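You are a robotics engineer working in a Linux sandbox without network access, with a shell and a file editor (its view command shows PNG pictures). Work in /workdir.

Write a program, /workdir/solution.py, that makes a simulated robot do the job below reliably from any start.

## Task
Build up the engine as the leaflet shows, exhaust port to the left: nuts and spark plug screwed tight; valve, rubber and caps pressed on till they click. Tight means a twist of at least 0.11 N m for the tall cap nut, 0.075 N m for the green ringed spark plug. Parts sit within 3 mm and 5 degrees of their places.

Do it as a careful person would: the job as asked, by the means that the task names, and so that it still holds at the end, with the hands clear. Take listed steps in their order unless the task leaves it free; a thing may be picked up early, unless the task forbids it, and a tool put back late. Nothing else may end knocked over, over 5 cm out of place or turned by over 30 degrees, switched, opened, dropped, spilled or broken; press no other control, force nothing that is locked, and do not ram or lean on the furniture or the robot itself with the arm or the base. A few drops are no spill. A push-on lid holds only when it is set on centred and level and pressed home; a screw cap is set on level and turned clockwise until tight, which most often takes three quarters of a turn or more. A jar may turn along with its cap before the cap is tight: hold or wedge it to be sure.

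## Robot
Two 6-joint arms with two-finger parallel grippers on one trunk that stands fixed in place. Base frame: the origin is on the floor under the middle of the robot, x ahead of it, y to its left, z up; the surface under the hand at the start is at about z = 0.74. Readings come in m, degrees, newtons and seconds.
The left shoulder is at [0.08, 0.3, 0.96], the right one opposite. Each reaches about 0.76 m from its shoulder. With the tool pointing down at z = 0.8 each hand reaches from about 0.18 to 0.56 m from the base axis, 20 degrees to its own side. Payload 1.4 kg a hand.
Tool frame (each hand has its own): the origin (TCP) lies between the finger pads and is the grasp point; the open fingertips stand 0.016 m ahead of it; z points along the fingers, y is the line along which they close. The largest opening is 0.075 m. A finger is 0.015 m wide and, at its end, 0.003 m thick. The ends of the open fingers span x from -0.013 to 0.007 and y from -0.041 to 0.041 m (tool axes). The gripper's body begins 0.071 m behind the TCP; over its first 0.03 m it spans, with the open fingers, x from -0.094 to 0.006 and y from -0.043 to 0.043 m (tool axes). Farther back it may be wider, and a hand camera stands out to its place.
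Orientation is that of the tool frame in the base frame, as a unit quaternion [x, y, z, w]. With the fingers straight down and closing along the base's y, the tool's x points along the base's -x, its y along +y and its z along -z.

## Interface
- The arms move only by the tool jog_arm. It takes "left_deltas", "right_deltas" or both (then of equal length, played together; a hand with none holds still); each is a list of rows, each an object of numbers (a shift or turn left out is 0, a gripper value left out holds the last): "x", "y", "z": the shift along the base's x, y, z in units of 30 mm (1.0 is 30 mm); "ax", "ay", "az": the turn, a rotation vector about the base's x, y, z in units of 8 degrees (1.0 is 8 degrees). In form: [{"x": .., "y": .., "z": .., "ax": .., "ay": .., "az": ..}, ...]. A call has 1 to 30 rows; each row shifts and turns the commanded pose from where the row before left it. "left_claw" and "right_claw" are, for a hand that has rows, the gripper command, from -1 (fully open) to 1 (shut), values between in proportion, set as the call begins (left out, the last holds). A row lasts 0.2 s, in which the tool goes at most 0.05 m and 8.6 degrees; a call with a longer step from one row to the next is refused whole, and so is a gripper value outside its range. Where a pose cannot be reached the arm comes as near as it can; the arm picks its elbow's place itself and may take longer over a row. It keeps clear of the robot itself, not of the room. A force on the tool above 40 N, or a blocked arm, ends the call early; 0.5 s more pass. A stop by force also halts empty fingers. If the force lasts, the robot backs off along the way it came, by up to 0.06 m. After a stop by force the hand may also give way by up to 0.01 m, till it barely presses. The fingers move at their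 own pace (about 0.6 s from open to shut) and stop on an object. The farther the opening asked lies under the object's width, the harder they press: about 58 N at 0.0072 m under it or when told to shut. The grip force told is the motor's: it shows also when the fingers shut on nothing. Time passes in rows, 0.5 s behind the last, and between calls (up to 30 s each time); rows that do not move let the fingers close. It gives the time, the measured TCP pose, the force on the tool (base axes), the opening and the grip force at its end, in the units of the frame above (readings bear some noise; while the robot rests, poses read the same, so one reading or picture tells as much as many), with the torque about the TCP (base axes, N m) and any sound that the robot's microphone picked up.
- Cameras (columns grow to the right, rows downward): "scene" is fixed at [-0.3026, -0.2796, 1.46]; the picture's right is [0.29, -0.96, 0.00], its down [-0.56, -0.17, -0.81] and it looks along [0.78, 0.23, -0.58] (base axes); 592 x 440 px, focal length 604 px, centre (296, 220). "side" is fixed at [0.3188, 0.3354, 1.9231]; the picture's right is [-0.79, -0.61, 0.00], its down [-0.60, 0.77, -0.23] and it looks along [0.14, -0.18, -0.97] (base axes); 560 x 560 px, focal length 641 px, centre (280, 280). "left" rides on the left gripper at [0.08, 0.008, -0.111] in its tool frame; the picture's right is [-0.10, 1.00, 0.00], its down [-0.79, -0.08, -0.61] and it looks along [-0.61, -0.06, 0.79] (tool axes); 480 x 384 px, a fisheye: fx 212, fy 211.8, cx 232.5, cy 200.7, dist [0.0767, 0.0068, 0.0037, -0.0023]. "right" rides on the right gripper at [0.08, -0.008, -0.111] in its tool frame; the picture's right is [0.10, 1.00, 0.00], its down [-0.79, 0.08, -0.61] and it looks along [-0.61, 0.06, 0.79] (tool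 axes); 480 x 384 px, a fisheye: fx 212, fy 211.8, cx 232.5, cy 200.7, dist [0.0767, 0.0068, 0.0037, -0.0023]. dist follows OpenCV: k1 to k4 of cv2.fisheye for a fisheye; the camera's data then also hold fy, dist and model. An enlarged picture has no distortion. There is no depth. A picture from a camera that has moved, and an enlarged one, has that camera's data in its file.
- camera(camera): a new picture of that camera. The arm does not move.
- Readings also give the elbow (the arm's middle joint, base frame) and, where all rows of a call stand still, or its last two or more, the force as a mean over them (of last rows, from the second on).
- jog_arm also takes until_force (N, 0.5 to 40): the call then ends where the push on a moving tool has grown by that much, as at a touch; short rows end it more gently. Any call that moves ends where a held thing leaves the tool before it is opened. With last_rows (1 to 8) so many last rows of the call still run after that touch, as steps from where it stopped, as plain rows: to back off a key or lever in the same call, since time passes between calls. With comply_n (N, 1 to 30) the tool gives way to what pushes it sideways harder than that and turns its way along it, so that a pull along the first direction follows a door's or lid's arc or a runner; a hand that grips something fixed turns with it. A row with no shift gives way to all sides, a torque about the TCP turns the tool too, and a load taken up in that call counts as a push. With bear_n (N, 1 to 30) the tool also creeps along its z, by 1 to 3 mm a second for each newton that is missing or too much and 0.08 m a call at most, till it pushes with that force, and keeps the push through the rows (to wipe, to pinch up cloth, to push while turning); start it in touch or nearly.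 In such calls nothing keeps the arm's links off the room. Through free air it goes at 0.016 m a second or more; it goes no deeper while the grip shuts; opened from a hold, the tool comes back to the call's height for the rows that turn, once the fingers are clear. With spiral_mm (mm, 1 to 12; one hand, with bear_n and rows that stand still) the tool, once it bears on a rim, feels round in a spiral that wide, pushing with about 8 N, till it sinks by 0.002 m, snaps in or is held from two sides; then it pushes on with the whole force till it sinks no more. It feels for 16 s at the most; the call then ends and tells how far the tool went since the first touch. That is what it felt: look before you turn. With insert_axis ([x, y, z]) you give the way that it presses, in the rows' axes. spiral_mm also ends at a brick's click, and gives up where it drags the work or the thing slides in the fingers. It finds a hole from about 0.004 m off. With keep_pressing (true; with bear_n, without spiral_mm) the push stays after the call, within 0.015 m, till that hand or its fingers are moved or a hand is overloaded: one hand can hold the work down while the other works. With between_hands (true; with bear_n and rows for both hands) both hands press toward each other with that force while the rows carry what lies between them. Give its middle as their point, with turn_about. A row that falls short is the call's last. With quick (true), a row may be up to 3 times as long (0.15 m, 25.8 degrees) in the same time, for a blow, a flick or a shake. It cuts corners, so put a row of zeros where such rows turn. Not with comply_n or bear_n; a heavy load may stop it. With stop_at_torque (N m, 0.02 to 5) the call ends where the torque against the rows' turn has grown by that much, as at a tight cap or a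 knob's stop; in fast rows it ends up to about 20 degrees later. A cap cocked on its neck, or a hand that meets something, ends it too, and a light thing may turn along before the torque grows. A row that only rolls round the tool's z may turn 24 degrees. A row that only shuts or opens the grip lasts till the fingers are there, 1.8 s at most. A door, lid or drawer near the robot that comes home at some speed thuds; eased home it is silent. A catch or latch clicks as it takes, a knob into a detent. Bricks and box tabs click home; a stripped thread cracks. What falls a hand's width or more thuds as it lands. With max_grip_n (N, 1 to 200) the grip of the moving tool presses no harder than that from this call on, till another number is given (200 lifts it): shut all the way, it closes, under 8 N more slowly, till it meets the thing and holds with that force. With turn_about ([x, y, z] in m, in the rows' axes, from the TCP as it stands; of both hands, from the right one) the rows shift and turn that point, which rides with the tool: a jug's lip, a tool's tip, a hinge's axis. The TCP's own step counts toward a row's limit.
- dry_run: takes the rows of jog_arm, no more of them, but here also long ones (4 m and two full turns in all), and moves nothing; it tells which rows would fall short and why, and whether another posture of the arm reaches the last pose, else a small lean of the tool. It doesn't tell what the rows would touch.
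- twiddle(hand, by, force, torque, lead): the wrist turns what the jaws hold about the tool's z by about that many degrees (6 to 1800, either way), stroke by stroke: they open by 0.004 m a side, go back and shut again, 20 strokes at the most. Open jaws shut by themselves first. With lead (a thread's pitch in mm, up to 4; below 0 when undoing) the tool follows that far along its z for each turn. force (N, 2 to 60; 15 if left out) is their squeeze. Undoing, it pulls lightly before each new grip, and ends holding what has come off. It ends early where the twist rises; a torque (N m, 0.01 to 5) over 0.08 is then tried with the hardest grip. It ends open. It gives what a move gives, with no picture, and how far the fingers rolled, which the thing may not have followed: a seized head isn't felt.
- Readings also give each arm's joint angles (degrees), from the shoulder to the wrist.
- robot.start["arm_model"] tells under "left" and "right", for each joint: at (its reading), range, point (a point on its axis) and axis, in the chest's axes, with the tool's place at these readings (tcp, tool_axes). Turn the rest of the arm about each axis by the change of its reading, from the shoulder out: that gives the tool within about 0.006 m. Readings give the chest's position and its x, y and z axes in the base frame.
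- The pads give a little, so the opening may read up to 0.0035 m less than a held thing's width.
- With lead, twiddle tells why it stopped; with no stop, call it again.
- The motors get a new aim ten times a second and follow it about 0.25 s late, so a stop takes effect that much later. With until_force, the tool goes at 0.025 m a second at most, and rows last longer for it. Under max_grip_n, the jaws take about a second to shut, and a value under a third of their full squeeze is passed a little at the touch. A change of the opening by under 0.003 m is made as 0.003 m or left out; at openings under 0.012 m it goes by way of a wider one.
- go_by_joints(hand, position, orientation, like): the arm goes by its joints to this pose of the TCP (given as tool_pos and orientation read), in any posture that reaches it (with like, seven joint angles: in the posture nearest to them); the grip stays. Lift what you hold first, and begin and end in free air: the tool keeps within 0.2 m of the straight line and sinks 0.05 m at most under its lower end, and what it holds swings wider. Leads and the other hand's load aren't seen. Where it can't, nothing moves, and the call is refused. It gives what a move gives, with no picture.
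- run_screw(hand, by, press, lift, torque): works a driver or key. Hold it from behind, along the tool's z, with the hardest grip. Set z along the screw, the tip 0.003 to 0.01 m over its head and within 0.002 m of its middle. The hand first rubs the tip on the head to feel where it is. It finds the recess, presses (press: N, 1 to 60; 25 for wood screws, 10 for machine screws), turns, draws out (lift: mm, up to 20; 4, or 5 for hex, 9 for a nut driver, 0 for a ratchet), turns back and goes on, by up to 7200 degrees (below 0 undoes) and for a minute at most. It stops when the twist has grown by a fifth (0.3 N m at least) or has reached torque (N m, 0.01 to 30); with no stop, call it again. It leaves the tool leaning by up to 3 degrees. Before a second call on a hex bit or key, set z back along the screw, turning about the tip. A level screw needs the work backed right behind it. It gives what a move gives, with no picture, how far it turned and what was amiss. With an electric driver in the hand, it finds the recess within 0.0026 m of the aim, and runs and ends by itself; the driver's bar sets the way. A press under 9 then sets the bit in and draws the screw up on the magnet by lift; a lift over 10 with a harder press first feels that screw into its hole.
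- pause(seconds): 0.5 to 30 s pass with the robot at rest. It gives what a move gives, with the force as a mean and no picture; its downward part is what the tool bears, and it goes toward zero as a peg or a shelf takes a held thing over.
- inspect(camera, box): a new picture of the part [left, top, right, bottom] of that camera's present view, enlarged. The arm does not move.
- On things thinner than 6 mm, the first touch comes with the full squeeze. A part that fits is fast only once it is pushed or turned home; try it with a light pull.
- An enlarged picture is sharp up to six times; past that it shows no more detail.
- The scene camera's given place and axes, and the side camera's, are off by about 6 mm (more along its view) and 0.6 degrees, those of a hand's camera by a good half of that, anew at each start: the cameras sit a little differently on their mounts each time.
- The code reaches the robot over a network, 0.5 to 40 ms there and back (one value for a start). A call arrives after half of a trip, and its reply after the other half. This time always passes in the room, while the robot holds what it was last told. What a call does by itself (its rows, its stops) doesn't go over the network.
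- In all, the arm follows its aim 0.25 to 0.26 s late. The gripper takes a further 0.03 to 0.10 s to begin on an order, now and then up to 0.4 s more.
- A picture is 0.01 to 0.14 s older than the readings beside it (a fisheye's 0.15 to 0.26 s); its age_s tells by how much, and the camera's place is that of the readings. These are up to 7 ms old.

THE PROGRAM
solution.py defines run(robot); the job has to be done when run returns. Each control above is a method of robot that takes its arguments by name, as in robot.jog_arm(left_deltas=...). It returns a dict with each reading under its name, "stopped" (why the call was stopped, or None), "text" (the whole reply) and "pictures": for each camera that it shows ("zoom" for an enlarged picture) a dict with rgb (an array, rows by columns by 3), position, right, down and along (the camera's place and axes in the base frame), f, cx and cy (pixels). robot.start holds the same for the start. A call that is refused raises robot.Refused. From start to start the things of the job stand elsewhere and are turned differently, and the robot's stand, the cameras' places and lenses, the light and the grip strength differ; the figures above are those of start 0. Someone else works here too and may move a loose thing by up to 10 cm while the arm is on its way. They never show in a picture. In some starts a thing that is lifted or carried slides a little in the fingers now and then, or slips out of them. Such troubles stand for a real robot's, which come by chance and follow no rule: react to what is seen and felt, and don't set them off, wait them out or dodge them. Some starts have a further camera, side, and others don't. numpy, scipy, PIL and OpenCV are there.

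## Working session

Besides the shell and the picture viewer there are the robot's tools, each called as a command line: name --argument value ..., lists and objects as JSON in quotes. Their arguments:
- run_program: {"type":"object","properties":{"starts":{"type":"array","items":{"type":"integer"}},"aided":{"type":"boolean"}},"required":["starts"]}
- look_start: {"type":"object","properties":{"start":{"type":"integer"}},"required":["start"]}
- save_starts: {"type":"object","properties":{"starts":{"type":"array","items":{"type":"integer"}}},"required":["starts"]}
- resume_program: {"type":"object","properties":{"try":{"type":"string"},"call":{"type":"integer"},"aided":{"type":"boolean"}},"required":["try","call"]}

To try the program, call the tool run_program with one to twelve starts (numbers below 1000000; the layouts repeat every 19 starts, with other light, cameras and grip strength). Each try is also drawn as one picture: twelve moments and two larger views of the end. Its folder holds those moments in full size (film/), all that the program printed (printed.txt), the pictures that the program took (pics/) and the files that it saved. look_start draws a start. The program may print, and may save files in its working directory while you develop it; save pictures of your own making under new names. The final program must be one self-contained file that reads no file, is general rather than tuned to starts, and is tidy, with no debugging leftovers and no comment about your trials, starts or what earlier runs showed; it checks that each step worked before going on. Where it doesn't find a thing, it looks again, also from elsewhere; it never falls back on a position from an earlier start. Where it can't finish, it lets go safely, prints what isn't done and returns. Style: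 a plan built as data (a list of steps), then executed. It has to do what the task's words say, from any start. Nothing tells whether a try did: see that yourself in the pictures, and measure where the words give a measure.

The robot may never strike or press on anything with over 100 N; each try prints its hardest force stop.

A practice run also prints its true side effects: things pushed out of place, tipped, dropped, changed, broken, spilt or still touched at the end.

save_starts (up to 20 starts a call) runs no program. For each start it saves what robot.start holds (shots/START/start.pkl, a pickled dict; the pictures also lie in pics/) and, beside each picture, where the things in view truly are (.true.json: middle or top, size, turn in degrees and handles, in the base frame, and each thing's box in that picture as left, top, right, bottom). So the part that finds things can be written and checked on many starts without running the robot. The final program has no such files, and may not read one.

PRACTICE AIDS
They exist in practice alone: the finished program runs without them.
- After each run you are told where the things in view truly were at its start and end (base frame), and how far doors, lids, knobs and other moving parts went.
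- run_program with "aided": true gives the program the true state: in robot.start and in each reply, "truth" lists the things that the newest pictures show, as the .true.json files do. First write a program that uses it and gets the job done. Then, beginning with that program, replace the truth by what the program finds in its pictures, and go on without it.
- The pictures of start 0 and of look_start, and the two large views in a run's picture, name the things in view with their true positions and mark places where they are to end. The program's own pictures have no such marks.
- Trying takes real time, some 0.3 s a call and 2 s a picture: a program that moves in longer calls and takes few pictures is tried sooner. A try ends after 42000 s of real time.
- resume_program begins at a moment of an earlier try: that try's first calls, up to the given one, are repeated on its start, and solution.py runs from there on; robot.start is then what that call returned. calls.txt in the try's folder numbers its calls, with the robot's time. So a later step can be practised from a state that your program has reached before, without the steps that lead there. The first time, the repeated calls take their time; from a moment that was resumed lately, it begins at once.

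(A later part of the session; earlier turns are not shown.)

```bash
cd /workdir; cat src/c_vision.py; cat dev/lib.py dev/build.py dev/engdef.py dev/mont.py
```

```text
# ---------------------------------------------------------------- fitting shapes to pictures

class Frame:
    """A pose within a parent frame, with what is known of it before a fit."""

    def __init__(self, T, parent=None, shape=None):
        self.T, self.parent, self.shape = T.copy(), parent, shape
        self.prior, self.info, self.spread = self.T, np.zeros((6, 6)), np.zeros((6, 6))

    def world(self):
        return self.T if self.parent is None else self.parent.world() @ self.T

    def chain(self):
        return [self] + ([] if self.parent is None else self.parent.chain())

    def doubt(self, shift, turn_by, axes=None):
        """Take the pose as known to these standard deviations, along its own axes or the given ones."""
        sigma = np.r_[np.broadcast_to(shift, 3), np.broadcast_to(turn_by, 3)]
        R = np.eye(3) if axes is None else axes.T @ self.world()[:3, :3]
        both = np.kron(np.eye(2), R)
        self.prior, self.info = self.T.copy(), both.T @ np.diag(sigma ** -2.0) @ both
        return self


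class View:
    """A pinhole picture, taken from a frame whose axes are right, down and along."""

    def __init__(self, picture, frame):
        self.rgb, self.frame = picture["rgb"], frame
        self.f, self.centre = float(picture["f"]), np.array([picture["cx"], picture["cy"]]) - 0.5
        self.size = np.array(self.rgb.shape[1::-1])
        self.soft = cv2.GaussianBlur(self.rgb.astype(np.float32), (0, 0), 0.7)
        self.maps = {}

    def eye(self):
        return self.frame.world()[:3, 3]

    def project(self, points):
        p = apply(inv(self.frame.world()), points)
        return p[..., :2] / np.maximum(p[..., 2:], 1e-3) * self.f + self.centre

    def inside(self, pixels, border=3):
        return np.all((pixels >= border) & (pixels < self.size - 1 - border), axis=-1)

    def ray(self, pixels):
        flat = (np.asarray(pixels, float) - self.centre) / self.f
        return unit(np.concatenate([flat, np.ones_like(flat[..., :1])], -1)) @ self.frame.world()[:3, :3].T

    def on_level(self, pixels, z):
        ray = self.ray(pixels)
        return self.eye() + ray * (z - self.eye()[2]) / np.minimum(ray[..., 2:], -1e-3)

    def pixel_size(self, point):
        return float(apply(inv(self.frame.world()), point)[2]) / self.f

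    def normals(self, points, along):
        """Pixels of edge points, the normals there, and how squarely each edge is seen."""
        pixels = self.project(points)
        step = self.project(points + along * 1e-4) - pixels
        square = np.linalg.norm(np.cross(unit(points - self.eye()), along), axis=1)
        return pixels, unit(step) @ np.array([[0.0, 1], [-1, 0]]), square

    def steps(self, pixels, normals, reach):
        """The offsets and strengths of colour steps along each normal."""
        offsets = np.arange(-reach - 2, reach + 3, dtype=np.float32)
        profile = 0
        for side in (-1.2, 0, 1.2):
            centre = pixels + side * normals[:, ::-1] * [1, -1]
            grid = (centre[:, None] + offsets[None, :, None] * normals[:, None]).astype(np.float32)
            profile = profile + cv2.remap(self.soft, grid, None, cv2.INTER_LINEAR,
                                          borderMode=cv2.BORDER_REPLICATE) / 3
        change = np.linalg.norm(profile[:, 2:] - profile[:, :-2], axis=2)
        before, peak, after = change[:, :-2], change[:, 1:-1], change[:, 2:]
        is_peak = (peak > before) & (peak >= after)
        exact = offsets[2:-2] + 0.5 * (after - before) / np.maximum(2 * peak - before - after, 1e-3) * is_peak
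        contrast = np.maximum(peak - 2.5, 0) / (profile[:, 2:-2].mean(2) + 40)
        strength = is_peak * contrast / (contrast + 0.06)
        best = np.argsort(-strength, axis=1)[:, :6]
        return np.take_along_axis(exact, best, 1), np.take_along_axis(strength, best, 1)

    def edge_maps(self, shrink):
        """How strongly an edge of each of eight directions lies at or next to each pixel."""
        if shrink not in self.maps:
            small = cv2.resize(self.soft, None, fx=1 / shrink, fy=1 / shrink, interpolation=cv2.INTER_AREA)
            gx, gy = (cv2.Sobel(small, cv2.CV_32F, k, 1 - k) / 4 for k in (1, 0))
            xx, xy, yy = (np.einsum("ijk,ijk->ij", a, b) for a, b in ((gx, gx), (gx, gy), (gy, gy)))
            contrast = np.maximum(np.sqrt(xx + yy) - 3, 0) / (small.mean(2) + 40)
            strength = contrast / (contrast + 0.1) / (xx + yy + 1e-3) ** 3
            maps = []
            for c, s in polygon(1.0, 16)[:8].astype(np.float32):
                response = strength * (c * c * xx + 2 * c * s * xy + s * s * yy) ** 3
                maps.append(cv2.GaussianBlur(response, (0, 0), 0.7))
            self.maps[shrink] = maps
        return self.maps[shrink]


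def unhidden(view, points, covers, owner=None):
    """Which of the points the covering bodies leave in sight."""
    seen = np.ones(len(points), bool)
    for body in covers:
        if not seen.any():
            break
        back = inv(body.world())
        grow = -0.25 * MM if body is owner else getattr(body, "halo", -0.25 * MM)
        seen[seen] = ~body.shape.hides(apply(back, view.eye()), apply(back, points[seen]), grow)
    return seen


def visible(view, body, covers, most, border=4):
    """The edge points of a body that a view shows: their numbers, points and directions in its frame."""
    T = body.world()
    points, along, exists = body.shape.outline(apply(inv(T), view.eye()))
    pixels, _, square = view.normals(apply(T, points), along @ T[:3, :3].T)
    keep = np.flatnonzero(exists & view.inside(pixels, border) & (square > 0.3))
    keep = keep[thinned(len(keep), 3 * most)]
    keep = keep[unhidden(view, apply(T, points[keep]), [body] + [c for c in covers if c is not body], body)]
    keep = keep[thinned(len(keep), most)]
    return keep, points[keep], along[keep]


def thinned(count, most):
    return np.sort(np.argsort(np.arange(count) * 0.618034 % 1)[:most])


class Trace:
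    """The edges of one body in one view, with the colour steps found near them."""

    def __init__(self, view, body, covers, reach, most):
        self.view, self.body = view, body
        self.numbers, self.points, along = visible(view, body, covers, most)
        T = body.world()
        self.pixels, self.normals, _ = view.normals(apply(T, self.points), along @ T[:3, :3].T)
        self.offsets = self.strengths = np.zeros((0, 1))
        if len(self.points):
            self.offsets, self.strengths = view.steps(self.pixels, self.normals, reach)

    def match(self, sigma):
        """The distance from each edge point to its likeliest step, and the belief in that step."""
        moved = np.sum((self.view.project(apply(self.body.world(), self.points)) - self.pixels) * self.normals, 1)
        errors = self.offsets - moved[:, None]
        belief = self.strengths * np.exp(-0.5 * (errors / sigma) ** 2)
        best = belief.argmax(1)[:, None]
        return np.take_along_axis(errors, best, 1)[:, 0], np.take_along_axis(belief, best, 1)[:, 0]

    def pull(self):
        """The world points, and how a shift of each moves its pixel along the normal."""
        world = apply(self.body.world(), self.points)
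        camera = self.view.frame.world()
        p = apply(inv(camera), world)
        slope = np.c_[self.normals, -np.sum(self.normals * p[:, :2], 1) / p[:, 2]] * self.view.f / p[:, 2:]
        return world, slope @ camera[:3, :3].T

    def jacobian(self, free):
        world, slope = self.pull()
        J = np.zeros((len(world), 6 * len(free)))
        for k, frame in enumerate(free):
            sign = (frame in self.body.chain()) - (frame in self.view.frame.chain())
            if sign:
                T = frame.world()
                J[:, 6 * k:6 * k + 6] = sign * np.c_[slope @ T[:3, :3], np.cross(world - T[:3, 3], slope) @ T[:3, :3]]
        return J


def fit(pairs, free, covers=(), reach=8, most=350):
    """Move the free frames till each (view, body) pair's edges lie on colour steps.

    Gives for each pair the share of its edge points that found a step, and how many there were."""
    evidence = np.zeros((6 * len(free),) * 2)
    for span, sigmas in ((reach, np.geomspace(max(reach * 0.6, 1.6), 1.6, 6)), (4, (1.5, 1.2, 1.0, 0.8, 0.8))):
        traces = [Trace(view, body, covers, span, most) for view, body in pairs]
        for sigma in sigmas:
            evidence, push = np.zeros_like(evidence), np.zeros(len(evidence))
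            for trace in traces:
                if len(trace.points):
                    errors, belief = trace.match(sigma)
                    weight = belief / (belief + 0.25) / max(sigma, 1.0) ** 2 / (1 + len(errors) / 150)
                    J = trace.jacobian(free)
                    evidence += J.T @ (J * weight[:, None])
                    push += J.T @ (weight * errors)
            total = evidence.copy()
            for k, frame in enumerate(free):
                own = slice(6 * k, 6 * k + 6)
                total[own, own] += frame.info
                push[own] -= frame.info @ between(frame.prior, frame.T)
            step = np.linalg.solve(total, push)
            for k, frame in enumerate(free):
                frame.T = nudge(frame.T, step[6 * k:6 * k + 6])
    spread = np.linalg.inv(total)
    for k, frame in enumerate(free):
        frame.spread = spread[6 * k:6 * k + 6, 6 * k:6 * k + 6]
    return [(float(np.mean(np.minimum(t.match(1.2)[1] / 0.5, 1))) if len(t.points) else 0.0, len(t.points))
            for t in traces]


def gather(layers, pixels, reach):
    """The mean of each pixel's layer round that pixel, for every shift up to reach."""
    total = np.zeros((2 * reach + 1,) * 2, np.float32)
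    for layer, (u, v) in zip(layers, np.round(pixels).astype(int).tolist()):
        top, left = max(v - reach, 0), max(u - reach, 0)
        patch = layer[top:max(v + reach + 1, 0), left:max(u + reach + 1, 0)]
        top, left = top - v + reach, left - u + reach
        total[top:top + patch.shape[0], left:left + patch.shape[1]] += patch
    return total / max(len(pixels), 1)


def edge_scores(view, pixels, normals, shrink, reach):
    maps = view.edge_maps(shrink)
    direction = np.round(np.arctan2(normals[:, 1], normals[:, 0]) * 8 / math.pi).astype(int) % 8
    return gather([maps[d] for d in direction], (pixels + 0.5) / shrink - 0.5, reach)


def best_shift(scores, shrink):
    v, u = np.unravel_index(scores.argmax(), scores.shape)
    return float(scores[v, u]), (np.array([u, v]) - len(scores) // 2) * float(shrink)


def guesses(view, body, covers, motions, reach, shrink, keep=1, most=160):
    """Try world motions of a body, each with every small shift in the picture; the best, with their scores."""
    found, T = [], body.world()
    _, points, along = visible(view, body, covers, most, border=-reach * shrink // 2)
    if len(points) < 8:
        return [(0.0, np.eye(4))]
    for motion in motions:
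        world = apply(motion @ T, points)
        pixels, normals, _ = view.normals(world, along @ (motion @ T)[:3, :3].T)
        score, shift = best_shift(edge_scores(view, pixels, normals, shrink, reach), shrink)
        middle = pixels.mean(0)
        found.append((score, about(view.eye(), swing(view.ray(middle), view.ray(middle + shift))) @ motion))
    return sorted(found, key=lambda item: -item[0])[:keep]


def move_frame(frame, motion):
    """Move a frame by a motion given in base axes."""
    frame.T = frame.T @ inv(frame.world()) @ motion @ frame.world()


import glob,pickle,sys,os,time,json
for _f in sorted(glob.glob('/workdir/src/[a-z]_*.py')): exec(compile(open(_f).read(),_f,'exec'))
from mont import mont
np.set_printoptions(precision=2,suppress=True,linewidth=170)
def campose(P): return pose(P['position'],cv2.Rodrigues(cv2.Rodrigues(np.c_[P['right'],P['down'],P['along']])[0])[0])
def draw(view,bodies,covers=(),most=3000,scale=1,gain=1.3,img=None,col=None):
    im=(255*(view.rgb[...,::-1]/255.)**(1/gain)).astype(np.uint8).copy() if img is None else img
    if scale!=1 and img is None: im=cv2.resize(im,None,fx=scale,fy=scale,interpolation=cv2.INTER_CUBIC)
    for k,b in enumerate(bodies):
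        n,p,a=visible(view,b,covers,most,border=0)
        for u,v in (view.project(apply(b.world(),p))+.5)*scale-.5:
            cv2.circle(im,(int(round(u*4)),int(round(v*4))),3,col or [(0,255,0),(255,255,0),(255,0,255),(0,255,255)][k%4],-1,cv2.LINE_AA,2)
    return im
class Frozen:
    """keeps sample counts fixed while shape parameters vary"""
    def __init__(s,builder): s.b=builder;s.counts=None
    def __call__(s,p,fresh=False):
        old=Shape.count
        if fresh or s.counts is None:
            s.counts=[]
            def c(self,l,least=1): n=old(self,l,least);s.counts.append(n);return n
        else:
            it=iter(s.counts)
            def c(self,l,least=1): return next(it)
        Shape.count=c
        try: return s.b(p)
        finally: Shape.count=old
def shape_fit(builder,p,names,items,rounds=((10,3),(6,1.5),(4,1),(4,.8)),most=1200,prior=5.,refit=True):
    """items: (pairs, free, covers); bodies that use the shape have .fitme=True"""
    F=Frozen(builder);p=dict(p)
    for reach,sig in rounds:
        S=F(p,True);alt=[F({**p,k:p[k]+.002}) for k in names];m=len(names)
        H=np.eye(m)/prior**2;g=np.zeros(m);rms=[]
        for pairs,free,covers in items:
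            for v,b in pairs:
                if getattr(b,'fitme',0): b.shape=S
            if refit: fit(pairs,free,covers,reach=reach)
            n=6*len(free);A=np.zeros((n+m,n+m));r=np.zeros(n+m)
            for v,b in pairs:
                t=Trace(v,b,covers,reach,most)
                if not len(t.points): continue
                e,bel=t.match(sig);w=bel/(bel+.25)/max(sig,1)**2
                J=np.c_[t.jacobian(free),np.zeros((len(e),m))]
                if getattr(b,'fitme',0):
                    T=b.world();eye=apply(inv(T),v.eye());sl=t.pull()[1]@T[:3,:3]
                    for k,a in enumerate(alt): J[:,n+k]=np.sum((a.outline(eye)[0][t.numbers]-t.points)*sl,1)/.002
                A+=J.T@(J*w[:,None]);r+=J.T@(w*e);rms.append(np.sqrt((w*e*e).sum()/(w.sum()+1e-9)))
            for k,f in enumerate(free):
                o=slice(6*k,6*k+6);A[o,o]+=f.info;r[o]-=f.info@between(f.prior,f.T)
            K=np.linalg.solve(A[:n,:n],np.c_[A[:n,n:],r[:n]]) if n else np.zeros((0,m+1))
            H+=A[n:,n:]-A[n:,:n]@K[:,:-1];g+=r[n:]-A[n:,:n]@K[:,-1]
        d=np.linalg.solve(H,g)
        for k,x in zip(names,d): p[k]+=x
    S=F(p,True)
    for pairs,free,covers in items:
        for v,b in pairs:
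            if getattr(b,'fitme',0): b.shape=S
    print('rms %.2f'%np.mean(rms),', '.join('%s=%.2f'%(k,p[k]) for k in names))
    return p
import sys,glob
parts=sorted(glob.glob('/workdir/src/[a-z]_*.py'))
s=''.join(open(f).read() for f in parts)
for f in sys.argv[1:]: s+='\n'+open(f).read()
compile(s,'solution.py','exec')
open('/workdir/solution.py','w').write(s)
ENG=dict(px0=-80, px1=190, py=75, pz=6, bx0=-70, bx1=180, by=65, br=5.2, bz=10.5, deck=95, dw=86, dr=12, dlow=86,
  st=29, sr=3.2, tr=3.2, top=189, thr=173, cb=5.6, bore=27.5, pr=21.5, pch=1.2, ptop=136, g1=129,g2=125,g3=121,
  kx=86, kw=50, kd=54, kr=6, kz=90, kiw=29, kid=36, ox=140, oy=-12, oz=90, orr=13.5, oi=9.5,
  gx=128, gz=46, gr=37, gy=32, fz=46, fr=34, fy0=42, fy1=50,fy2=55,fr2=29, wy=31, wz=72, lx=-60, lz=28, lr=10, ly=19, rx=172)
def engine_shape(p):
    g = type('G', (), p)
    s = Shape(2.5)
    s.prism(rounded(g.px1 - g.px0, 2 * g.py, 0), 0, g.pz, "red", at((g.px0 + g.px1) / 2))
    for x, y in itertools.product((g.bx0, g.bx1), (-g.by, g.by)):
        s.prism(polygon(g.br, 6), g.pz, g.bz, "grey", at(x, y), loops=(1,), uprights=False)
    s.slab(g.dw, g.dw, g.dr, g.dlow, g.deck, "grey", loops=(1,))
    s.box((-39, -39, 10), (39, 39, g.dlow), "grey")
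    s.ring(g.bore, g.deck)
    for x, y in itertools.product((-g.st, g.st), repeat=2):
        s.lathe([(g.sr, g.deck), (g.sr, g.thr)], "black", at(x, y), rings=(1,))
        s.lathe([(g.tr, g.thr), (g.tr, g.top)], "grey", at(x, y), rings=(1,))
        if x * y > 0:
            s.ring(g.cb, g.deck, at(x, y))
    s.lathe([(g.pr, g.deck + 4), (g.pr, g.pz1), (g.pr2, g.ptop)], "grey", rings=(1, 2))
    for z in (g.g1,g.g2): s.ring(g.pr,z+g.gw); s.ring(g.pr,z-g.gw)
    s.slab(g.kw, g.kd, g.kr, 72, g.kz, "grey", at(g.kx), loops=(1,));s.hulls[-1][:,2]=np.minimum(s.hulls[-1][:,2],.0862)
    s.loop(rounded(g.kiw, g.kid, 0), g.kz, at(g.kx))
    s.loop(rounded(g.kiw2, g.kid2, 0), g.kz2, at(g.kx))
    s.lathe([(g.orr, 78), (g.orr, g.oz)], "grey", at(g.ox, g.oy), rings=(1,));s.hulls[-1][:,2]=np.minimum(s.hulls[-1][:,2],.0862)
    s.ring(g.oi, g.oz, at(g.ox, g.oy))
    s.ring(g.oi2, g.oz2, at(g.ox, g.oy))
    s.lathe([(g.gr, -g.gy), (g.gr, g.gy)], "grey", at(g.gx, 0, g.gz, Y))
    s.lathe([(g.fr, g.fy0), (g.fr, g.fy1),(g.fr2,g.fy2)], "black", at(0, 0, g.fz, -Y))
    s.box((0, -g.wy, 10), (130, g.wy, g.wz), "grey")
    for x in (g.lx, g.rx):
        s.lathe([(g.lr, -g.ly), (g.lr, g.ly)], "grey", at(x, 0, g.lz, Y), rings=())
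    return s.finish()
import sys,cv2,numpy as np
def mont(ims,cols,out='/tmp/a.png',scale=1,gain=1):
    ims=[cv2.imread(i) if isinstance(i,str) else i for i in ims]
    h=max(i.shape[0] for i in ims);w=max(i.shape[1] for i in ims)
    W=np.zeros((h*((len(ims)+cols-1)//cols),w*cols,3),np.uint8)
    for k,i in enumerate(ims):
        if i.ndim==2: i=cv2.cvtColor(i,cv2.COLOR_GRAY2BGR)
        W[k//cols*h:k//cols*h+i.shape[0],k%cols*w:k%cols*w+i.shape[1]]=i
    if gain!=1: W=(255*(W/255.)**(1/gain)).astype(np.uint8)
    if scale!=1: W=cv2.resize(W,None,fx=scale,fy=scale,interpolation=cv2.INTER_AREA if scale<1 else cv2.INTER_CUBIC)
    cv2.imwrite(out,W)
if __name__=='__main__':
    mont(sys.argv[3:],int(sys.argv[1]),scale=float(sys.argv[2]),gain=1.3)
```

```bash
cd /workdir; cat dev/exp_base.py dev/exp1.py dev/calib1.py dev/calib6.py; python3 -c "
import pickle;print(pickle.load(open('/tmp/engp2.pkl','rb')))"; ls runs; ls start0/pics
```

```text
import pickle,time
class Chain:
    def __init__(s, start, side):
        m=start['arm_model'][side]; k=[0,1,3,4,5,6]
        s.at=np.radians(np.array(m['at'])[k]); s.rng=np.radians(np.array(m['range'])[k])
        s.pt=np.array(m['point'])[k]+np.array(start['chest position']); s.ax=unit(np.array(m['axis'])[k])
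        s.T0=pose(np.array(m['tcp'])+start['chest position'],rot(rotvec(np.array(m['tool_axes']).T)))
    def fk(s,q,jac=False):
        T=np.eye(4); P=[];A=[]
        for p,a,d in zip(s.pt,s.ax,q-s.at):
            P.append(T[:3,:3]@p+T[:3,3]);A.append(T[:3,:3]@a);T=T@about(p,rot(a*d))
        T=T@s.T0
        if jac: return T,np.vstack([np.cross(A,T[:3,3]-np.array(P)).T,np.array(A).T])
        return T
    def ik(s,T,q=None,n=60,m=0):
        q=s.at.copy() if q is None else q.copy()
        for i in range(n):
            F,J=s.fk(q,True)
            e=gap(F,T);e[3:]*=.2
            if norm(e)<1e-6: break
            J[3:]*=.2
            d=J.T@np.linalg.solve(J@J.T+1e-6*np.eye(6),e)
            d*=min(1,.4/np.abs(d).max())
            q=np.clip(q+d,s.rng[:,0]+m,s.rng[:,1]-m)
        return q,norm(e)
class XArm:
    def __init__(s,robot,side):
        s.robot,s.side=robot,side;s.c=Chain(robot.start,side);s.read(robot.start);s.aim=s.T.copy();s.qa=s.q.copy()
        P=robot.start['pictures'][side];s.lens=P
        s.mount=inv(s.T)@pose(P['position'],rot(rotvec(np.c_[P['right'],P['down'],P['along']])))
    def read(s,r):
        s.r=r;s.T=pose(r[s.side+'_tool_pos'],Rotation.from_quat(r[s.side+'_orientation']).as_matrix())
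        s.q=np.radians(np.array(r[s.side+'_joint angles'])[[0,1,3,4,5,6]]);return r
    def rows(s,poses,**kw):
        rows=[]
        for T in poses:
            g=gap(s.aim,T);s.aim=T
            rows.append(dict(zip(('x','y','z','ax','ay','az'),map(float,np.r_[g[:3]/.03,g[3:]/(8*DEG)]))))
        for i in range(0,len(rows),30): 
            r=s.read(s.robot.jog_arm(**{s.side+'_deltas':rows[i:i+30]},**kw))
            extra=[l for l in r['text'].split('\n') if not l.startswith(('left_','right_','chest','t:','left joints','right joints','truth','stops so'))]
            if extra: print(r['t'],s.side,extra)
            if r['stopped']: s.aim=s.T.copy();break
        return r
    def goq(s,q,rest=2,**kw):
        P=[s.c.fk(s.qa+(q-s.qa)*t) for t in np.linspace(0,1,20)]
        G=np.array([gap(a,b) for a,b in zip(P,P[1:])])
        n=int(np.ceil(max(np.linalg.norm(G[:,:3],axis=1).max()*19/.035,np.linalg.norm(G[:,3:],axis=1).max()*19/(7*DEG),1)))
        r=s.rows([s.c.fk(s.qa+(q-s.qa)*min(k/n,1)) for k in range(1,n+1+rest)],**kw);s.qa=s.q.copy() if r['stopped'] else q.copy();return r
    def go(s,T,**kw):
        q,e=s.c.ik(T,s.qa);assert e<1e-3,e
        return s.goq(q,**kw)
    def zoom(s,centre=(0,0),half=.4):
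        L=s.lens
        pts=np.array(centre)+half*np.array([[-1,0],[1,0],[0,-1],[0,1.]])
        r=np.linalg.norm(pts,axis=1)+1e-9;th=np.arctan(r);td=th*(1+sum(k*th**(2*i+2) for i,k in enumerate(L['dist'])))
        px=pts*(td/r)[:,None]*L['f']+[L['cx'],L['cy']]
        box=np.clip(np.r_[px.min(0),px.max(0)],0,[480,384,480,384])
        return s.robot.inspect(camera=s.side,box=[float(b) for b in box])['pictures']['zoom']
    def zoomat(s,p,half):
        p=apply(inv(s.T@s.mount),p);return s.zoom(p[:2]/p[2],half)
    def state(s): return {k[len(s.side)+1:]:v for k,v in s.r.items() if k.startswith(s.side+'_')}|{'aim':s.aim,'qa':s.qa,'t':s.r['t']}
DOWN=np.diag([-1.,1,-1])
def tp(p,yaw=0,pitch=0,roll=0): return pose(p,rot(Z*yaw*DEG)@rot(Y*-pitch*DEG)@rot(X*roll*DEG)@DOWN)
def run(robot):
    SEED=robot.start['left_tool_pos'][1]<.306
    rng=np.random.default_rng(1)
    tr=robot.start['truth'];w=[t for t in tr if 'washer' in t['name']]
    E=np.array([.49,-.075,.82])
    arms={s:XArm(robot,s) for s in ('left','right')}
    out=dict(start=robot.start,shots=[],sweep=[],fixed=[])
    park={'left':np.radians([5,-40,140,10,90,0]),'right':np.radians([-10,-40,140,10,90,0])}
    for s,a in arms.items():
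        a.go(shifted(a.T,[0,0,.1]));a.goq(park[s])
    for cam in ('side','scene'):
        P=robot.start['pictures'][cam];H,W=P['rgb'].shape[:2]
        for p in (E,E+[0,-.12,-.03]):
            d=p-P['position'];uv=np.array([d@P['right'],d@P['down']])/(d@P['along'])*P['f']+[P['cx'],P['cy']]
            out['fixed'].append((cam,robot.inspect(camera=cam,box=[uv[0]-W/9,uv[1]-H/9,uv[0]+W/9,uv[1]+H/9])['pictures']['zoom']))
    for s,a in arms.items():
        n=0
        while n<36:
            T=tp([rng.uniform(.22,.55),rng.uniform(-.3,.2),rng.uniform(.98,1.08)],rng.uniform(-120,120),rng.uniform(-30,70),rng.uniform(-30,30))
            p=apply(inv(T@a.mount),E)
            if not(.18<p[2]<.36 and abs(p[0]/p[2])<.6 and -.8<p[1]/p[2]<-.1): continue
            q,e=a.c.ik(T,a.qa,m=.1)
            if e>1e-4: continue
            ok=True
            for t in np.linspace(0,1,12):
                F=a.c.fk(a.qa+(q-a.qa)*t)
                pts=apply(F,[[0,0,.016],[.1,0,-.11],[-.09,.05,-.08],[-.09,-.05,-.08],[-.04,0,-.2]])
                if (pts[:,2].min()<.97 or (pts[:,0].min()<.17 and abs(pts[:,1]).min()<.36) or pts[:,0].max()>.62 or pts[:,1].max()>.38) and (n>0 or t==1): ok=False
            if not ok: continue
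            a.goq(q,rest=4);n+=1
            out['shots'].append((s,a.state(),[a.zoomat(E,.42)]))
        for j in range(6):
            q0=a.qa.copy()
            for k,d in enumerate([1,2,3,2.5,2,1.5,1,.5,0,-.5,-1,-1.5,-2,-1.5,-1,-.5,0,.5,1,1.5,2,0]):
                if s=='left' or SEED: break
                q=q0.copy();q[j]+=d*DEG;a.goq(q,rest=1)
                out['sweep'].append((s,j,a.state(),[a.zoomat(E,.42)]))
        a.goq(park[s])
    pickle.dump(out,open('data.pkl','wb'))
from lib import *
def find_engine(views,S,c):
    v=views[0];best=[]
    for yaw in np.arange(-170,-50,4):
        b=Frame(pose(c,rot(Z*yaw*DEG)),shape=S)
        s,m=guesses(v,b,[],[np.eye(4)],40,4)[0]
        p=v.on_level(v.project((m@b.T)[:3,3]),TABLE);best.append((s,yaw,p))
    s,yaw,p=max(best,key=lambda x:x[0])
    b=Frame(pose(p,rot(Z*yaw*DEG)),shape=S).doubt((.02,.02,1e-5),(1e-5,1e-5,.1))
    print(s,fit([(v,b)],[b],reach=12));return b
def lock(v,eng,frame,big=True):
    T0=frame.T.copy();res=[]
    ray=unit(apply(eng.world(),[.02,0,.08])-v.eye())
    for s,m in guesses(v,eng,[],[about(v.eye(),rot(ray*a*DEG)) for a in range(-8,9,2)],24,5,keep=2):
        frame.T=T0.copy();move_frame(frame,inv(m))
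        fit([(v,eng)],[frame],reach=20);r=fit([(v,eng)],[frame],reach=8)[0][0];res.append((r,frame.T.copy()))
    r,frame.T=max(res,key=lambda x:x[0]);return r
if __name__=='__main__':
  S=engine_shape(dict(gx=128,gr=37,lx=-60,rx=172,sr=3.2))
  for n in (9,27,28):
    D=pickle.load(open(f'../runs/008_start{n}/data.pkl','rb'))
    cams={c:Frame(campose(P)).doubt(.006,.01) for c,P in D['fixed']}
    fv=[View(P,cams[c]) for c,P in D['fixed']]
    eng=find_engine(fv,S,(.49,-.05,.74));print(eng.T[:3,3]*1000,heading(eng.T[:3,0])/DEG)
    for v in fv[::2]: print(lock(v,eng,v.frame))
    out=[];sc=[]
    for s,st,Ps in D['shots']+[(x[0],x[2],x[3]) for x in D['sweep']]:
        fr=Frame(campose(Ps[0])).doubt(.015,.1);v=View(Ps[0],fr)
        r=lock(v,eng,fr);sc.append(r);out.append((s,st,Ps[0],fr.T,r))
    print(np.array(sc[:72]))
    pickle.dump((eng.T,out,[(P,cams[c].T) for c,P in D['fixed']],D['start']),open(f'/tmp/cal{n}.pkl','wb'))
from lib import *
exec(open('exp_base.py').read())
from scipy.optimize import least_squares
def qfuse(c,st):
    q=np.radians(np.array(st['joint angles'])[[0,1,3,4,5,6]]);T=pose(st['tool_pos'],Rotation.from_quat(st['orientation']).as_matrix())
    F,J=c.fk(q,True);W=1/np.r_[[1e-4]*3,[6e-4]*3]
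    return q+np.linalg.lstsq(np.vstack([J*W[:,None],np.eye(6)/5e-4]),np.r_[gap(F,T)*W,np.zeros(6)],rcond=None)[0],T
def grav(c,q):
    T=np.eye(4);P=[];A=[];Ts=[]
    for p,a,d in zip(c.pt,c.ax,q-c.at):
        P.append(apply(T,p));A.append(T[:3,:3]@a);T=T@about(p,rot(a*d));Ts.append(T)
    P=np.array(P);A=np.array(A);F=T@c.T0
    com=[P[1],(P[1]+P[2])/2,(P[2]+P[3])/2,(P[3]+P[4])/2,P[5],apply(F,[-.04,0,-.1])];m=[0,1.47,.98,.47,.4,.9]
    return np.array([sum(A[j]@np.cross(com[k]-P[j],-9.8*m[k]*Z) for k in range(j,6)) for j in range(6)]),A,P,F
for n in (9,27,28):
    TE,res,start=pickle.load(open(f'cal{n}.pkl','rb'))
    C={s:Chain(start,s) for s in ('left','right')}
    rows=[]
    for i,(s,st,Cr,Cam,sp,r) in enumerate(res):
        if r<.8: continue
        q,T=qfuse(C[s],st);tau,A,P,F=grav(C[s],q)
        rows.append(dict(i=i,s=s,q=q,T=T,tau=tau,M=inv(T)@Cr,Cam=Cam,L=np.linalg.cholesky(np.linalg.inv(sp)).T,pd=st['qa']-q,fkerr=gap(F,T)))
    M={s:blend(*[r['M'] for r in rows if r['s']==s][:2],.5) for s in C}
    if n==0: print(M,np.std([r['fkerr'] for r in rows],0)*1000)
    if n==28: continue
    use=[r for r in rows if r['i']<72]
    def design(r,mode):
        c=C[r['s']];q=r['q'];Mx=M[r['s']];F,J=c.fk(q,True);Cn=F@Mx;R=Cn[:3,:3]
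        def tw(w,p,v=np.zeros(3)): return np.r_[R.T@(np.cross(w,Cn[:3,3]-p)+v),R.T@w]
        tau,A,P,_=grav(c,q);Jc=np.array([tw(A[j],P[j]) for j in range(6)]).T
        cols=[(Jc,.03,'off'),(np.eye(6),.005,'mnt'),(Jc*tau,.003,'comp'),(Jc*np.tanh(r['pd']/.005)*[1,0,0,0,1,1],.005,'bl'),(Jc*r['pd'],.1,'pd')]
        if 'G' in mode: cols.append((Jc*np.tanh(tau/.3)*[0,0,0,1,1,1],.005,'blg'))
        if 's' in mode: cols.append((Jc*(q-c.at),.02,'scale'))
        for k in range(1,10):
            if str(k) in mode: cols+=[(Jc*np.sin(k*q),.01,'sin%d'%k),(Jc*np.cos(k*q),.01,'cos%d'%k)]
        if 't' in mode: cols.append((np.array([tw(w,P[j]) for j in range(6) for w in (unit(np.cross(A[j],A[(j+1)%6]+A[j-1]*.3+(P[min(j+1,5)]-P[max(j-1,0)]))),unit(np.cross(A[j],np.cross(A[j],A[(j+1)%6]+A[j-1]*.3+(P[min(j+1,5)]-P[max(j-1,0)])))))]).T,.005,'tilt'))
        if 'l' in mode: cols.append((np.array([tw(np.zeros(3),P[0],unit(P[j+1]-P[j])) for j in range(5)]).T,.002,'len'))
        if 'B' in mode: cols.append((np.array([tw(np.zeros(3),P[0],v) for v in np.eye(3)]+[tw(v,P[0]) for v in (X,Y)]).T,.005,'base'))
        eng=-np.array([tw(np.zeros(3),P[0],v) for v in np.eye(3)]+[tw(Z,TE[:3,3])]).T
        return eng,cols,between(Cn,TE@r['Cam'])
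    for mode in ('B',):
        AA=[];bb=[];raw=[]
        for r in use:
            eng,cols,e=design(r,mode);Kc=np.hstack([c[0] for c in cols]);k=r['s']=='right'
            Ai=np.hstack([eng,Kc*(1-k),Kc*k]);raw.append((Ai,e));AA.append(r['L']@Ai*4);bb.append(r['L']@e*4)
        sg=np.r_[.03,.03,.002,.05,np.tile(np.concatenate([[c[1]]*c[0].shape[1] for c in cols]),2)]
        x=np.linalg.lstsq(np.vstack(AA+[np.diag(1/sg)]),np.r_[np.concatenate(bb),0*sg],rcond=None)[0]
        R=np.array([e-Ai@x for Ai,e in raw]);print(n,mode,len(x),R.std(0)*[1e3,1e3,1e3,57.3,57.3,57.3])
        if mode in sys.argv[1:]:
            o=4;print(TE[:3,3],x[:4])
            for side in 'lr':
                for c in cols: print('    ',side,c[2],x[o:o+c[0].shape[1]]*57.3);o+=c[0].shape[1]
{'px0': np.float64(-79.61829646531612), 'px1': np.float64(189.7994318374274), 'py': np.float64(74.64989908678429), 'pz': np.float64(5.3893067089221915), 'bx0': np.float64(-68.9330290436059), 'bx1': np.float64(179.22585372403046), 'by': np.float64(64.0524498125513), 'br': np.float64(5.539054871843501), 'bz': np.float64(10.115164276674715), 'deck': 92, 'dw': np.float64(86.17347777599342), 'dr': np.float64(12.106990484720304), 'dlow': np.float64(86.00000000143226), 'st': 29, 'sr': np.float64(3.16875673999002), 'tr': np.float64(3.3545440440937586), 'top': np.float64(184.16023726521473), 'thr': np.float64(167.64407504604108), 'cb': np.float64(5.643999474684418), 'bore': np.float64(26.57742325108959), 'pr': np.float64(21.122089463797), 'pch': np.float64(-0.021271889032103024), 'ptop': np.float64(132.1580304158041), 'g1': np.float64(127.17852983142656), 'g2': np.float64(123.53202625384029), 'g3': 121, 'kx': np.float64(86.00584911874931), 'kw': np.float64(48.060872507808966), 'kd': np.float64(52.15456656041952), 'kr':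 np.float64(6.099033413631295), 'kz': np.float64(88.07673735497052), 'kiw': np.float64(28.41443165577243), 'kid': np.float64(36.51947295673359), 'ox': np.float64(139.99161605212268), 'oy': np.float64(-12.140509658896857), 'oz': np.float64(87.85146905910867), 'orr': np.float64(13.4409910468316), 'oi': np.float64(8.14562379574124), 'gx': np.float64(124.11422665932689), 'gz': np.float64(45.72227329986408), 'gr': np.float64(34.329711795241145), 'gy': np.float64(32.337969643144376), 'fz': np.float64(42.8622631195996), 'fr': np.float64(34.894731132347744), 'fy0': np.float64(43.42921175251859), 'fy1': np.float64(51.92891676306134), 'fy2': np.float64(57.97330771127555), 'fr2': np.float64(28.977445666751134), 'wy': 31, 'wz': 72, 'lx': np.float64(-57.815555402630224), 'lz': np.float64(22.150993164809364), 'lr': np.float64(10.413479521845302), 'ly': 19, 'rx': np.float64(173.8856267154621), 'pz1': np.float64(130.53313100233814), 'pr2': np.float64(19.579704004843247), 'gw': np.float64(0.8292301333441646), 'kiw2': np.float64(26.823224036154087), 'kid2': np.float64(34.83947292427785), 'kz2': np.float64(87.0256548401252), 'oi2': np.float64(8.181169564602671), 'oz2': np.float64(87.31788181190119)}
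002_start0
003_start0
005_start0
005_start11
005_start13
005_start14
005_start16
005_start2
005_start37
005_start4
006_start27
006_start9
007_start2
008_start27
008_start28
008_start9
000_left.json
000_left.png
000_right.json
000_right.png
000_scene.json
000_scene.png
000_side.json
000_side.png
```

look_start --start 0

```text
t: 0.0
left_tool_pos: [0.3982, 0.3018, 0.8829]
left_orientation: [0.012, 1.0, 0.01, 0.005]
left_ft_force: [-0.3, -0.8, 0.0]
left_ft_torque: [-0.01, -0.02, -0.01]
left_opening: 0.075
left_grasp_force: 0.2
left_joint angles: [0.4, 26.6, 0.0, 93.9, 59.0, 91.1, -1.0]
left_elbow: [0.198, 0.2991, 1.1961]
right_tool_pos: [0.3982, -0.3049, 0.8835]
right_orientation: [-0.006, 1.0, -0.01, 0.006]
right_ft_force: [0.2, -0.4, 0.6]
right_ft_torque: [0.0, -0.02, 0.01]
right_opening: 0.075
right_grasp_force: 0.0
right_joint angles: [-0.1, 26.5, 0.0, 93.9, 58.9, 91.2, -0.8]
right_elbow: [0.198, -0.3, 1.1958]
chest position: [0.0001, 0.0, 0.9602]
chest axes: [[1.0, 0.0, 0.0], [0.0, 1.0, 0.0], [0.0, 0.0, 1.0]]
pictures: runs/009_start0/pics/000_scene.png, runs/009_start0/pics/000_right.png, runs/009_start0/pics/000_left.png, runs/009_start0/pics/000_side.png
```

View /workdir/runs/009_start0/pics/000_side.png

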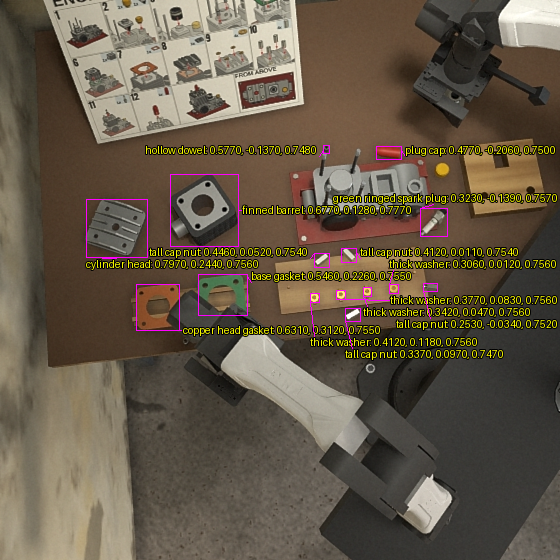

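View /workdir/runs/009_start0/pics/000_scene.png

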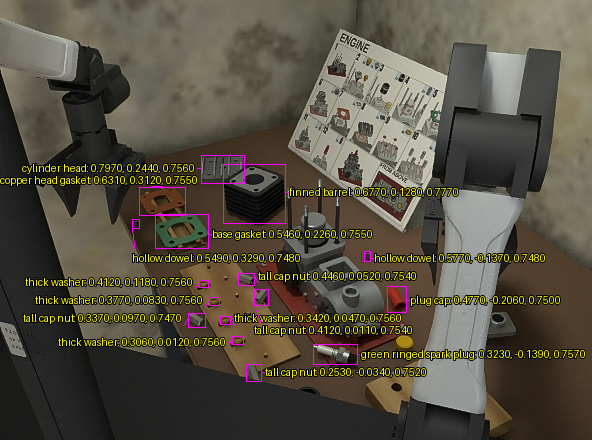

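```bash
cd /workdir/dev; python3 mont.py 5 0.65 $(for i in 0 1 2 3 4 5 6 7 8 9; do echo ../shots/$i/pics/000_side.png; done); cp /tmp/a.png /tmp/b.png;  python3 mont.py 5 0.65 $(for i in 10 11 12 13 14 15 16 17 18; do echo ../shots/$i/pics/000_side.png; done); ls ../shots/0/pics
```

```text
000_left.json
000_left.png
000_left.true.json
000_right.json
000_right.png
000_right.true.json
000_scene.json
000_scene.png
000_scene.true.json
000_side.json
000_side.png
000_side.true.json
```

View /tmp/b.png

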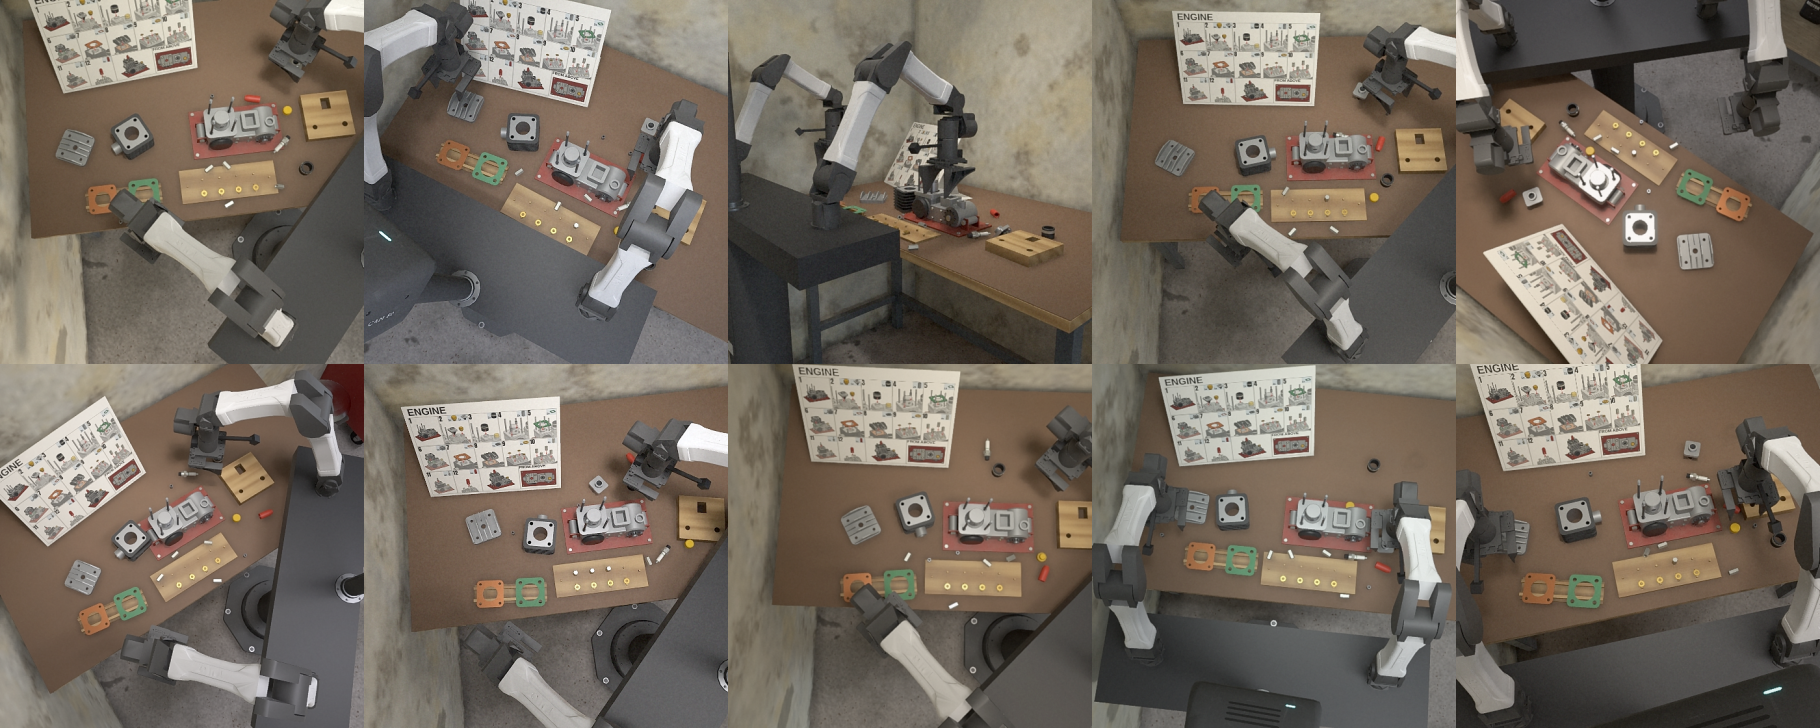

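View /tmp/a.png

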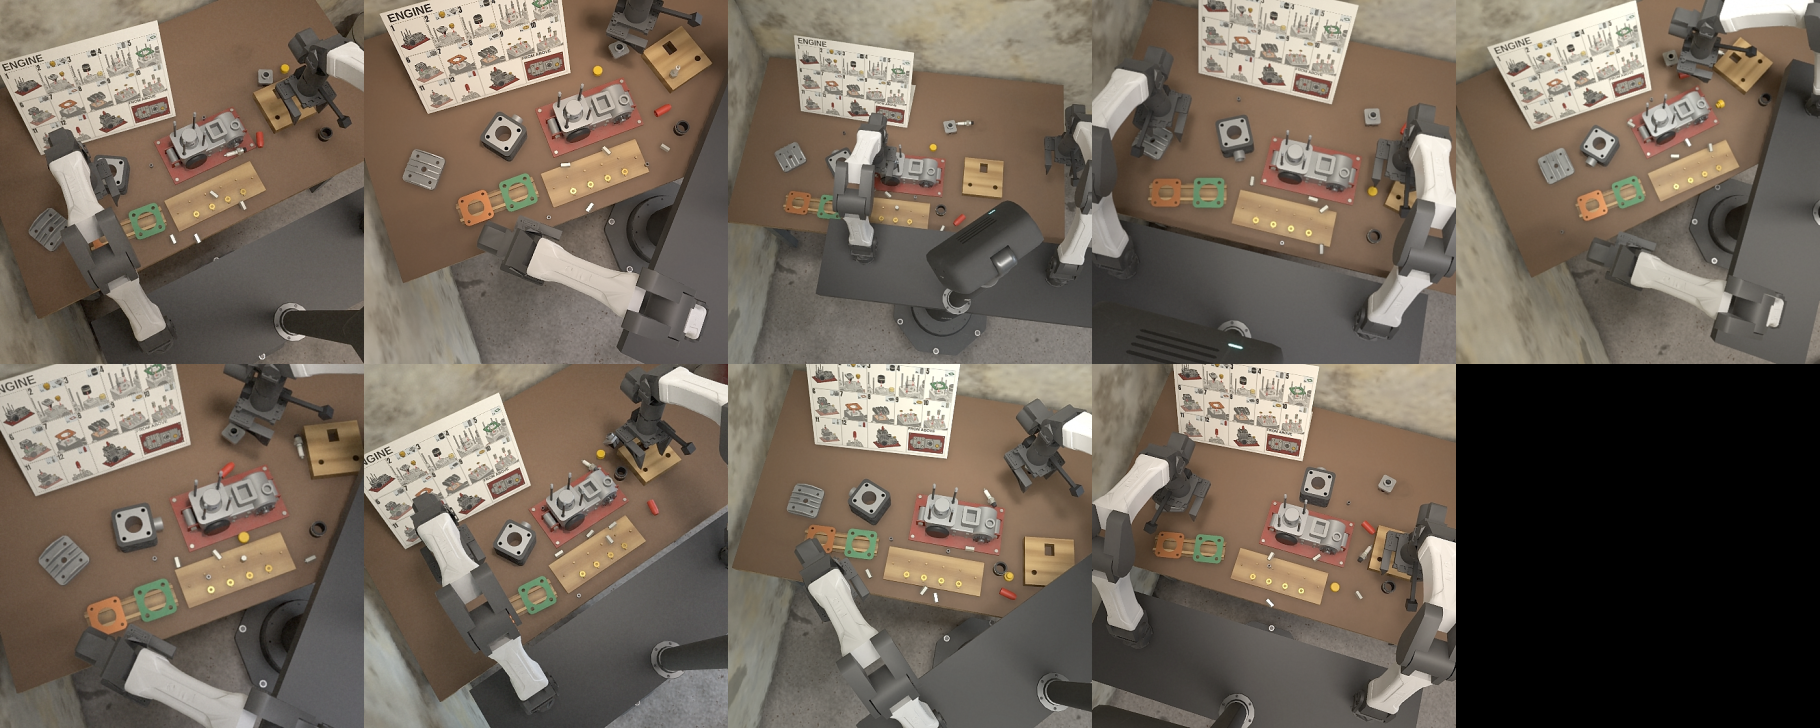

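```bash
cd /workdir; ls runs/002_start0/pics runs/003_start0/pics pics | head -80; cat runs/002_start0/calls.txt | head -30; cat shots/0/pics/000_side.true.json | head -c 1500
```

```text
pics:

runs/002_start0/pics:
000_left.json
000_left.png
000_right.json
000_right.png
000_scene.json
000_scene.png
000_side.json
000_side.png
001_zoom.json
001_zoom.png
002_zoom.json
002_zoom.png
003_zoom.json
003_zoom.png
004_zoom.json
004_zoom.png
005_zoom.json
005_zoom.png
006_zoom.json
006_zoom.png

runs/003_start0/pics:
000_left.json
000_left.png
000_right.json
000_right.png
000_scene.json
000_scene.png
000_side.json
000_side.png
049_zoom.json
049_zoom.png
050_zoom.json
050_zoom.png
051_zoom.json
051_zoom.png
052_zoom.json
052_zoom.png
053_zoom.json
053_zoom.png
054_zoom.json
054_zoom.png
055_zoom.json
055_zoom.png
056_zoom.json
056_zoom.png
057_zoom.json
057_zoom.png
058_zoom.json
058_zoom.png
059_zoom.json
059_zoom.png
060_zoom.json
060_zoom.png
061_zoom.json
061_zoom.png
062_left.json
062_left.png
063_zoom.json
063_zoom.png
064_zoom.json
064_zoom.png
065_zoom.json
065_zoom.png
1 0.1 s inspect
2 0.1 s inspect
3 0.1 s inspect
4 0.1 s inspect
5 0.1 s inspect
6 0.1 s inspect
{"time_s": 0.0, "things": [{"name": "base gasket", "centre": [0.546, 0.226, 0.755], "size": [0.086, 0.086, 0.002], "yaw": -135.0, "tilt": 0, "foot_top_z": [0.754, 0.755], "box": [198, 274, 247, 315]}, {"name": "copper head gasket", "centre": [0.631, 0.312, 0.755], "size": [0.08, 0.08, 0.002], "yaw": -135.0, "tilt": 0, "foot_top_z": [0.754, 0.755], "box": [136, 284, 179, 330]}, {"name": "finned barrel", "centre": [0.677, 0.128, 0.777], "size": [0.115, 0.094, 0.074], "yaw": -108.0, "tilt": 0, "foot_top_z": [0.74, 0.814], "box": [170, 174, 238, 246]}, {"name": "cylinder head", "centre": [0.797, 0.244, 0.756], "size":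 [0.094, 0.094, 0.032], "yaw": -70.0, "tilt": 0, "foot_top_z": [0.74, 0.772], "box": [86, 199, 147, 257]}, {"name": "hollow dowel", "centre": [0.549, 0.329, 0.748], "size": [0.01, 0.01, 0.016], "yaw": 131.0, "tilt": 0, "foot_top_z": [0.74, 0.756]}, {"name": "hollow dowel", "centre": [0.577, -0.137, 0.748], "size": [0.01, 0.01, 0.016], "yaw": -74.0, "tilt": 0, "foot_top_z": [0.74, 0.756], "box": [323, 145, 329, 153]}, {"name": "thick washer", "centre": [0.412, 0.118, 0.756], "size": [0.016, 0.016, 0.002], "yaw": -135.0, "tilt": 0, "foot_top_z": [0.755, 0.757], "box": [310, 293, 319, 302]}, {"name": "thick washer", "centre": [0.377, 0.083, 0.756], "size": [0.016, 0.016, 0.002], "yaw": -135.0, "tilt": 0, "foot_top_z": [0.755, 0.757], "box": [336, 290, 345, 299]}, {"name": "thick washer", "centre": [0.342, 0.047, 0.756], "size": [0.016, 0.016, 0.002], "yaw": -135.0, "til
```

```bash
cd /workdir/dev; python3 mont.py 5 0.75 ../runs/003_start0/pics/0{49,50,51,52,53,54,55,56,57,58,59,60,61,63,64}_zoom.png
```

```text
(no output)
```

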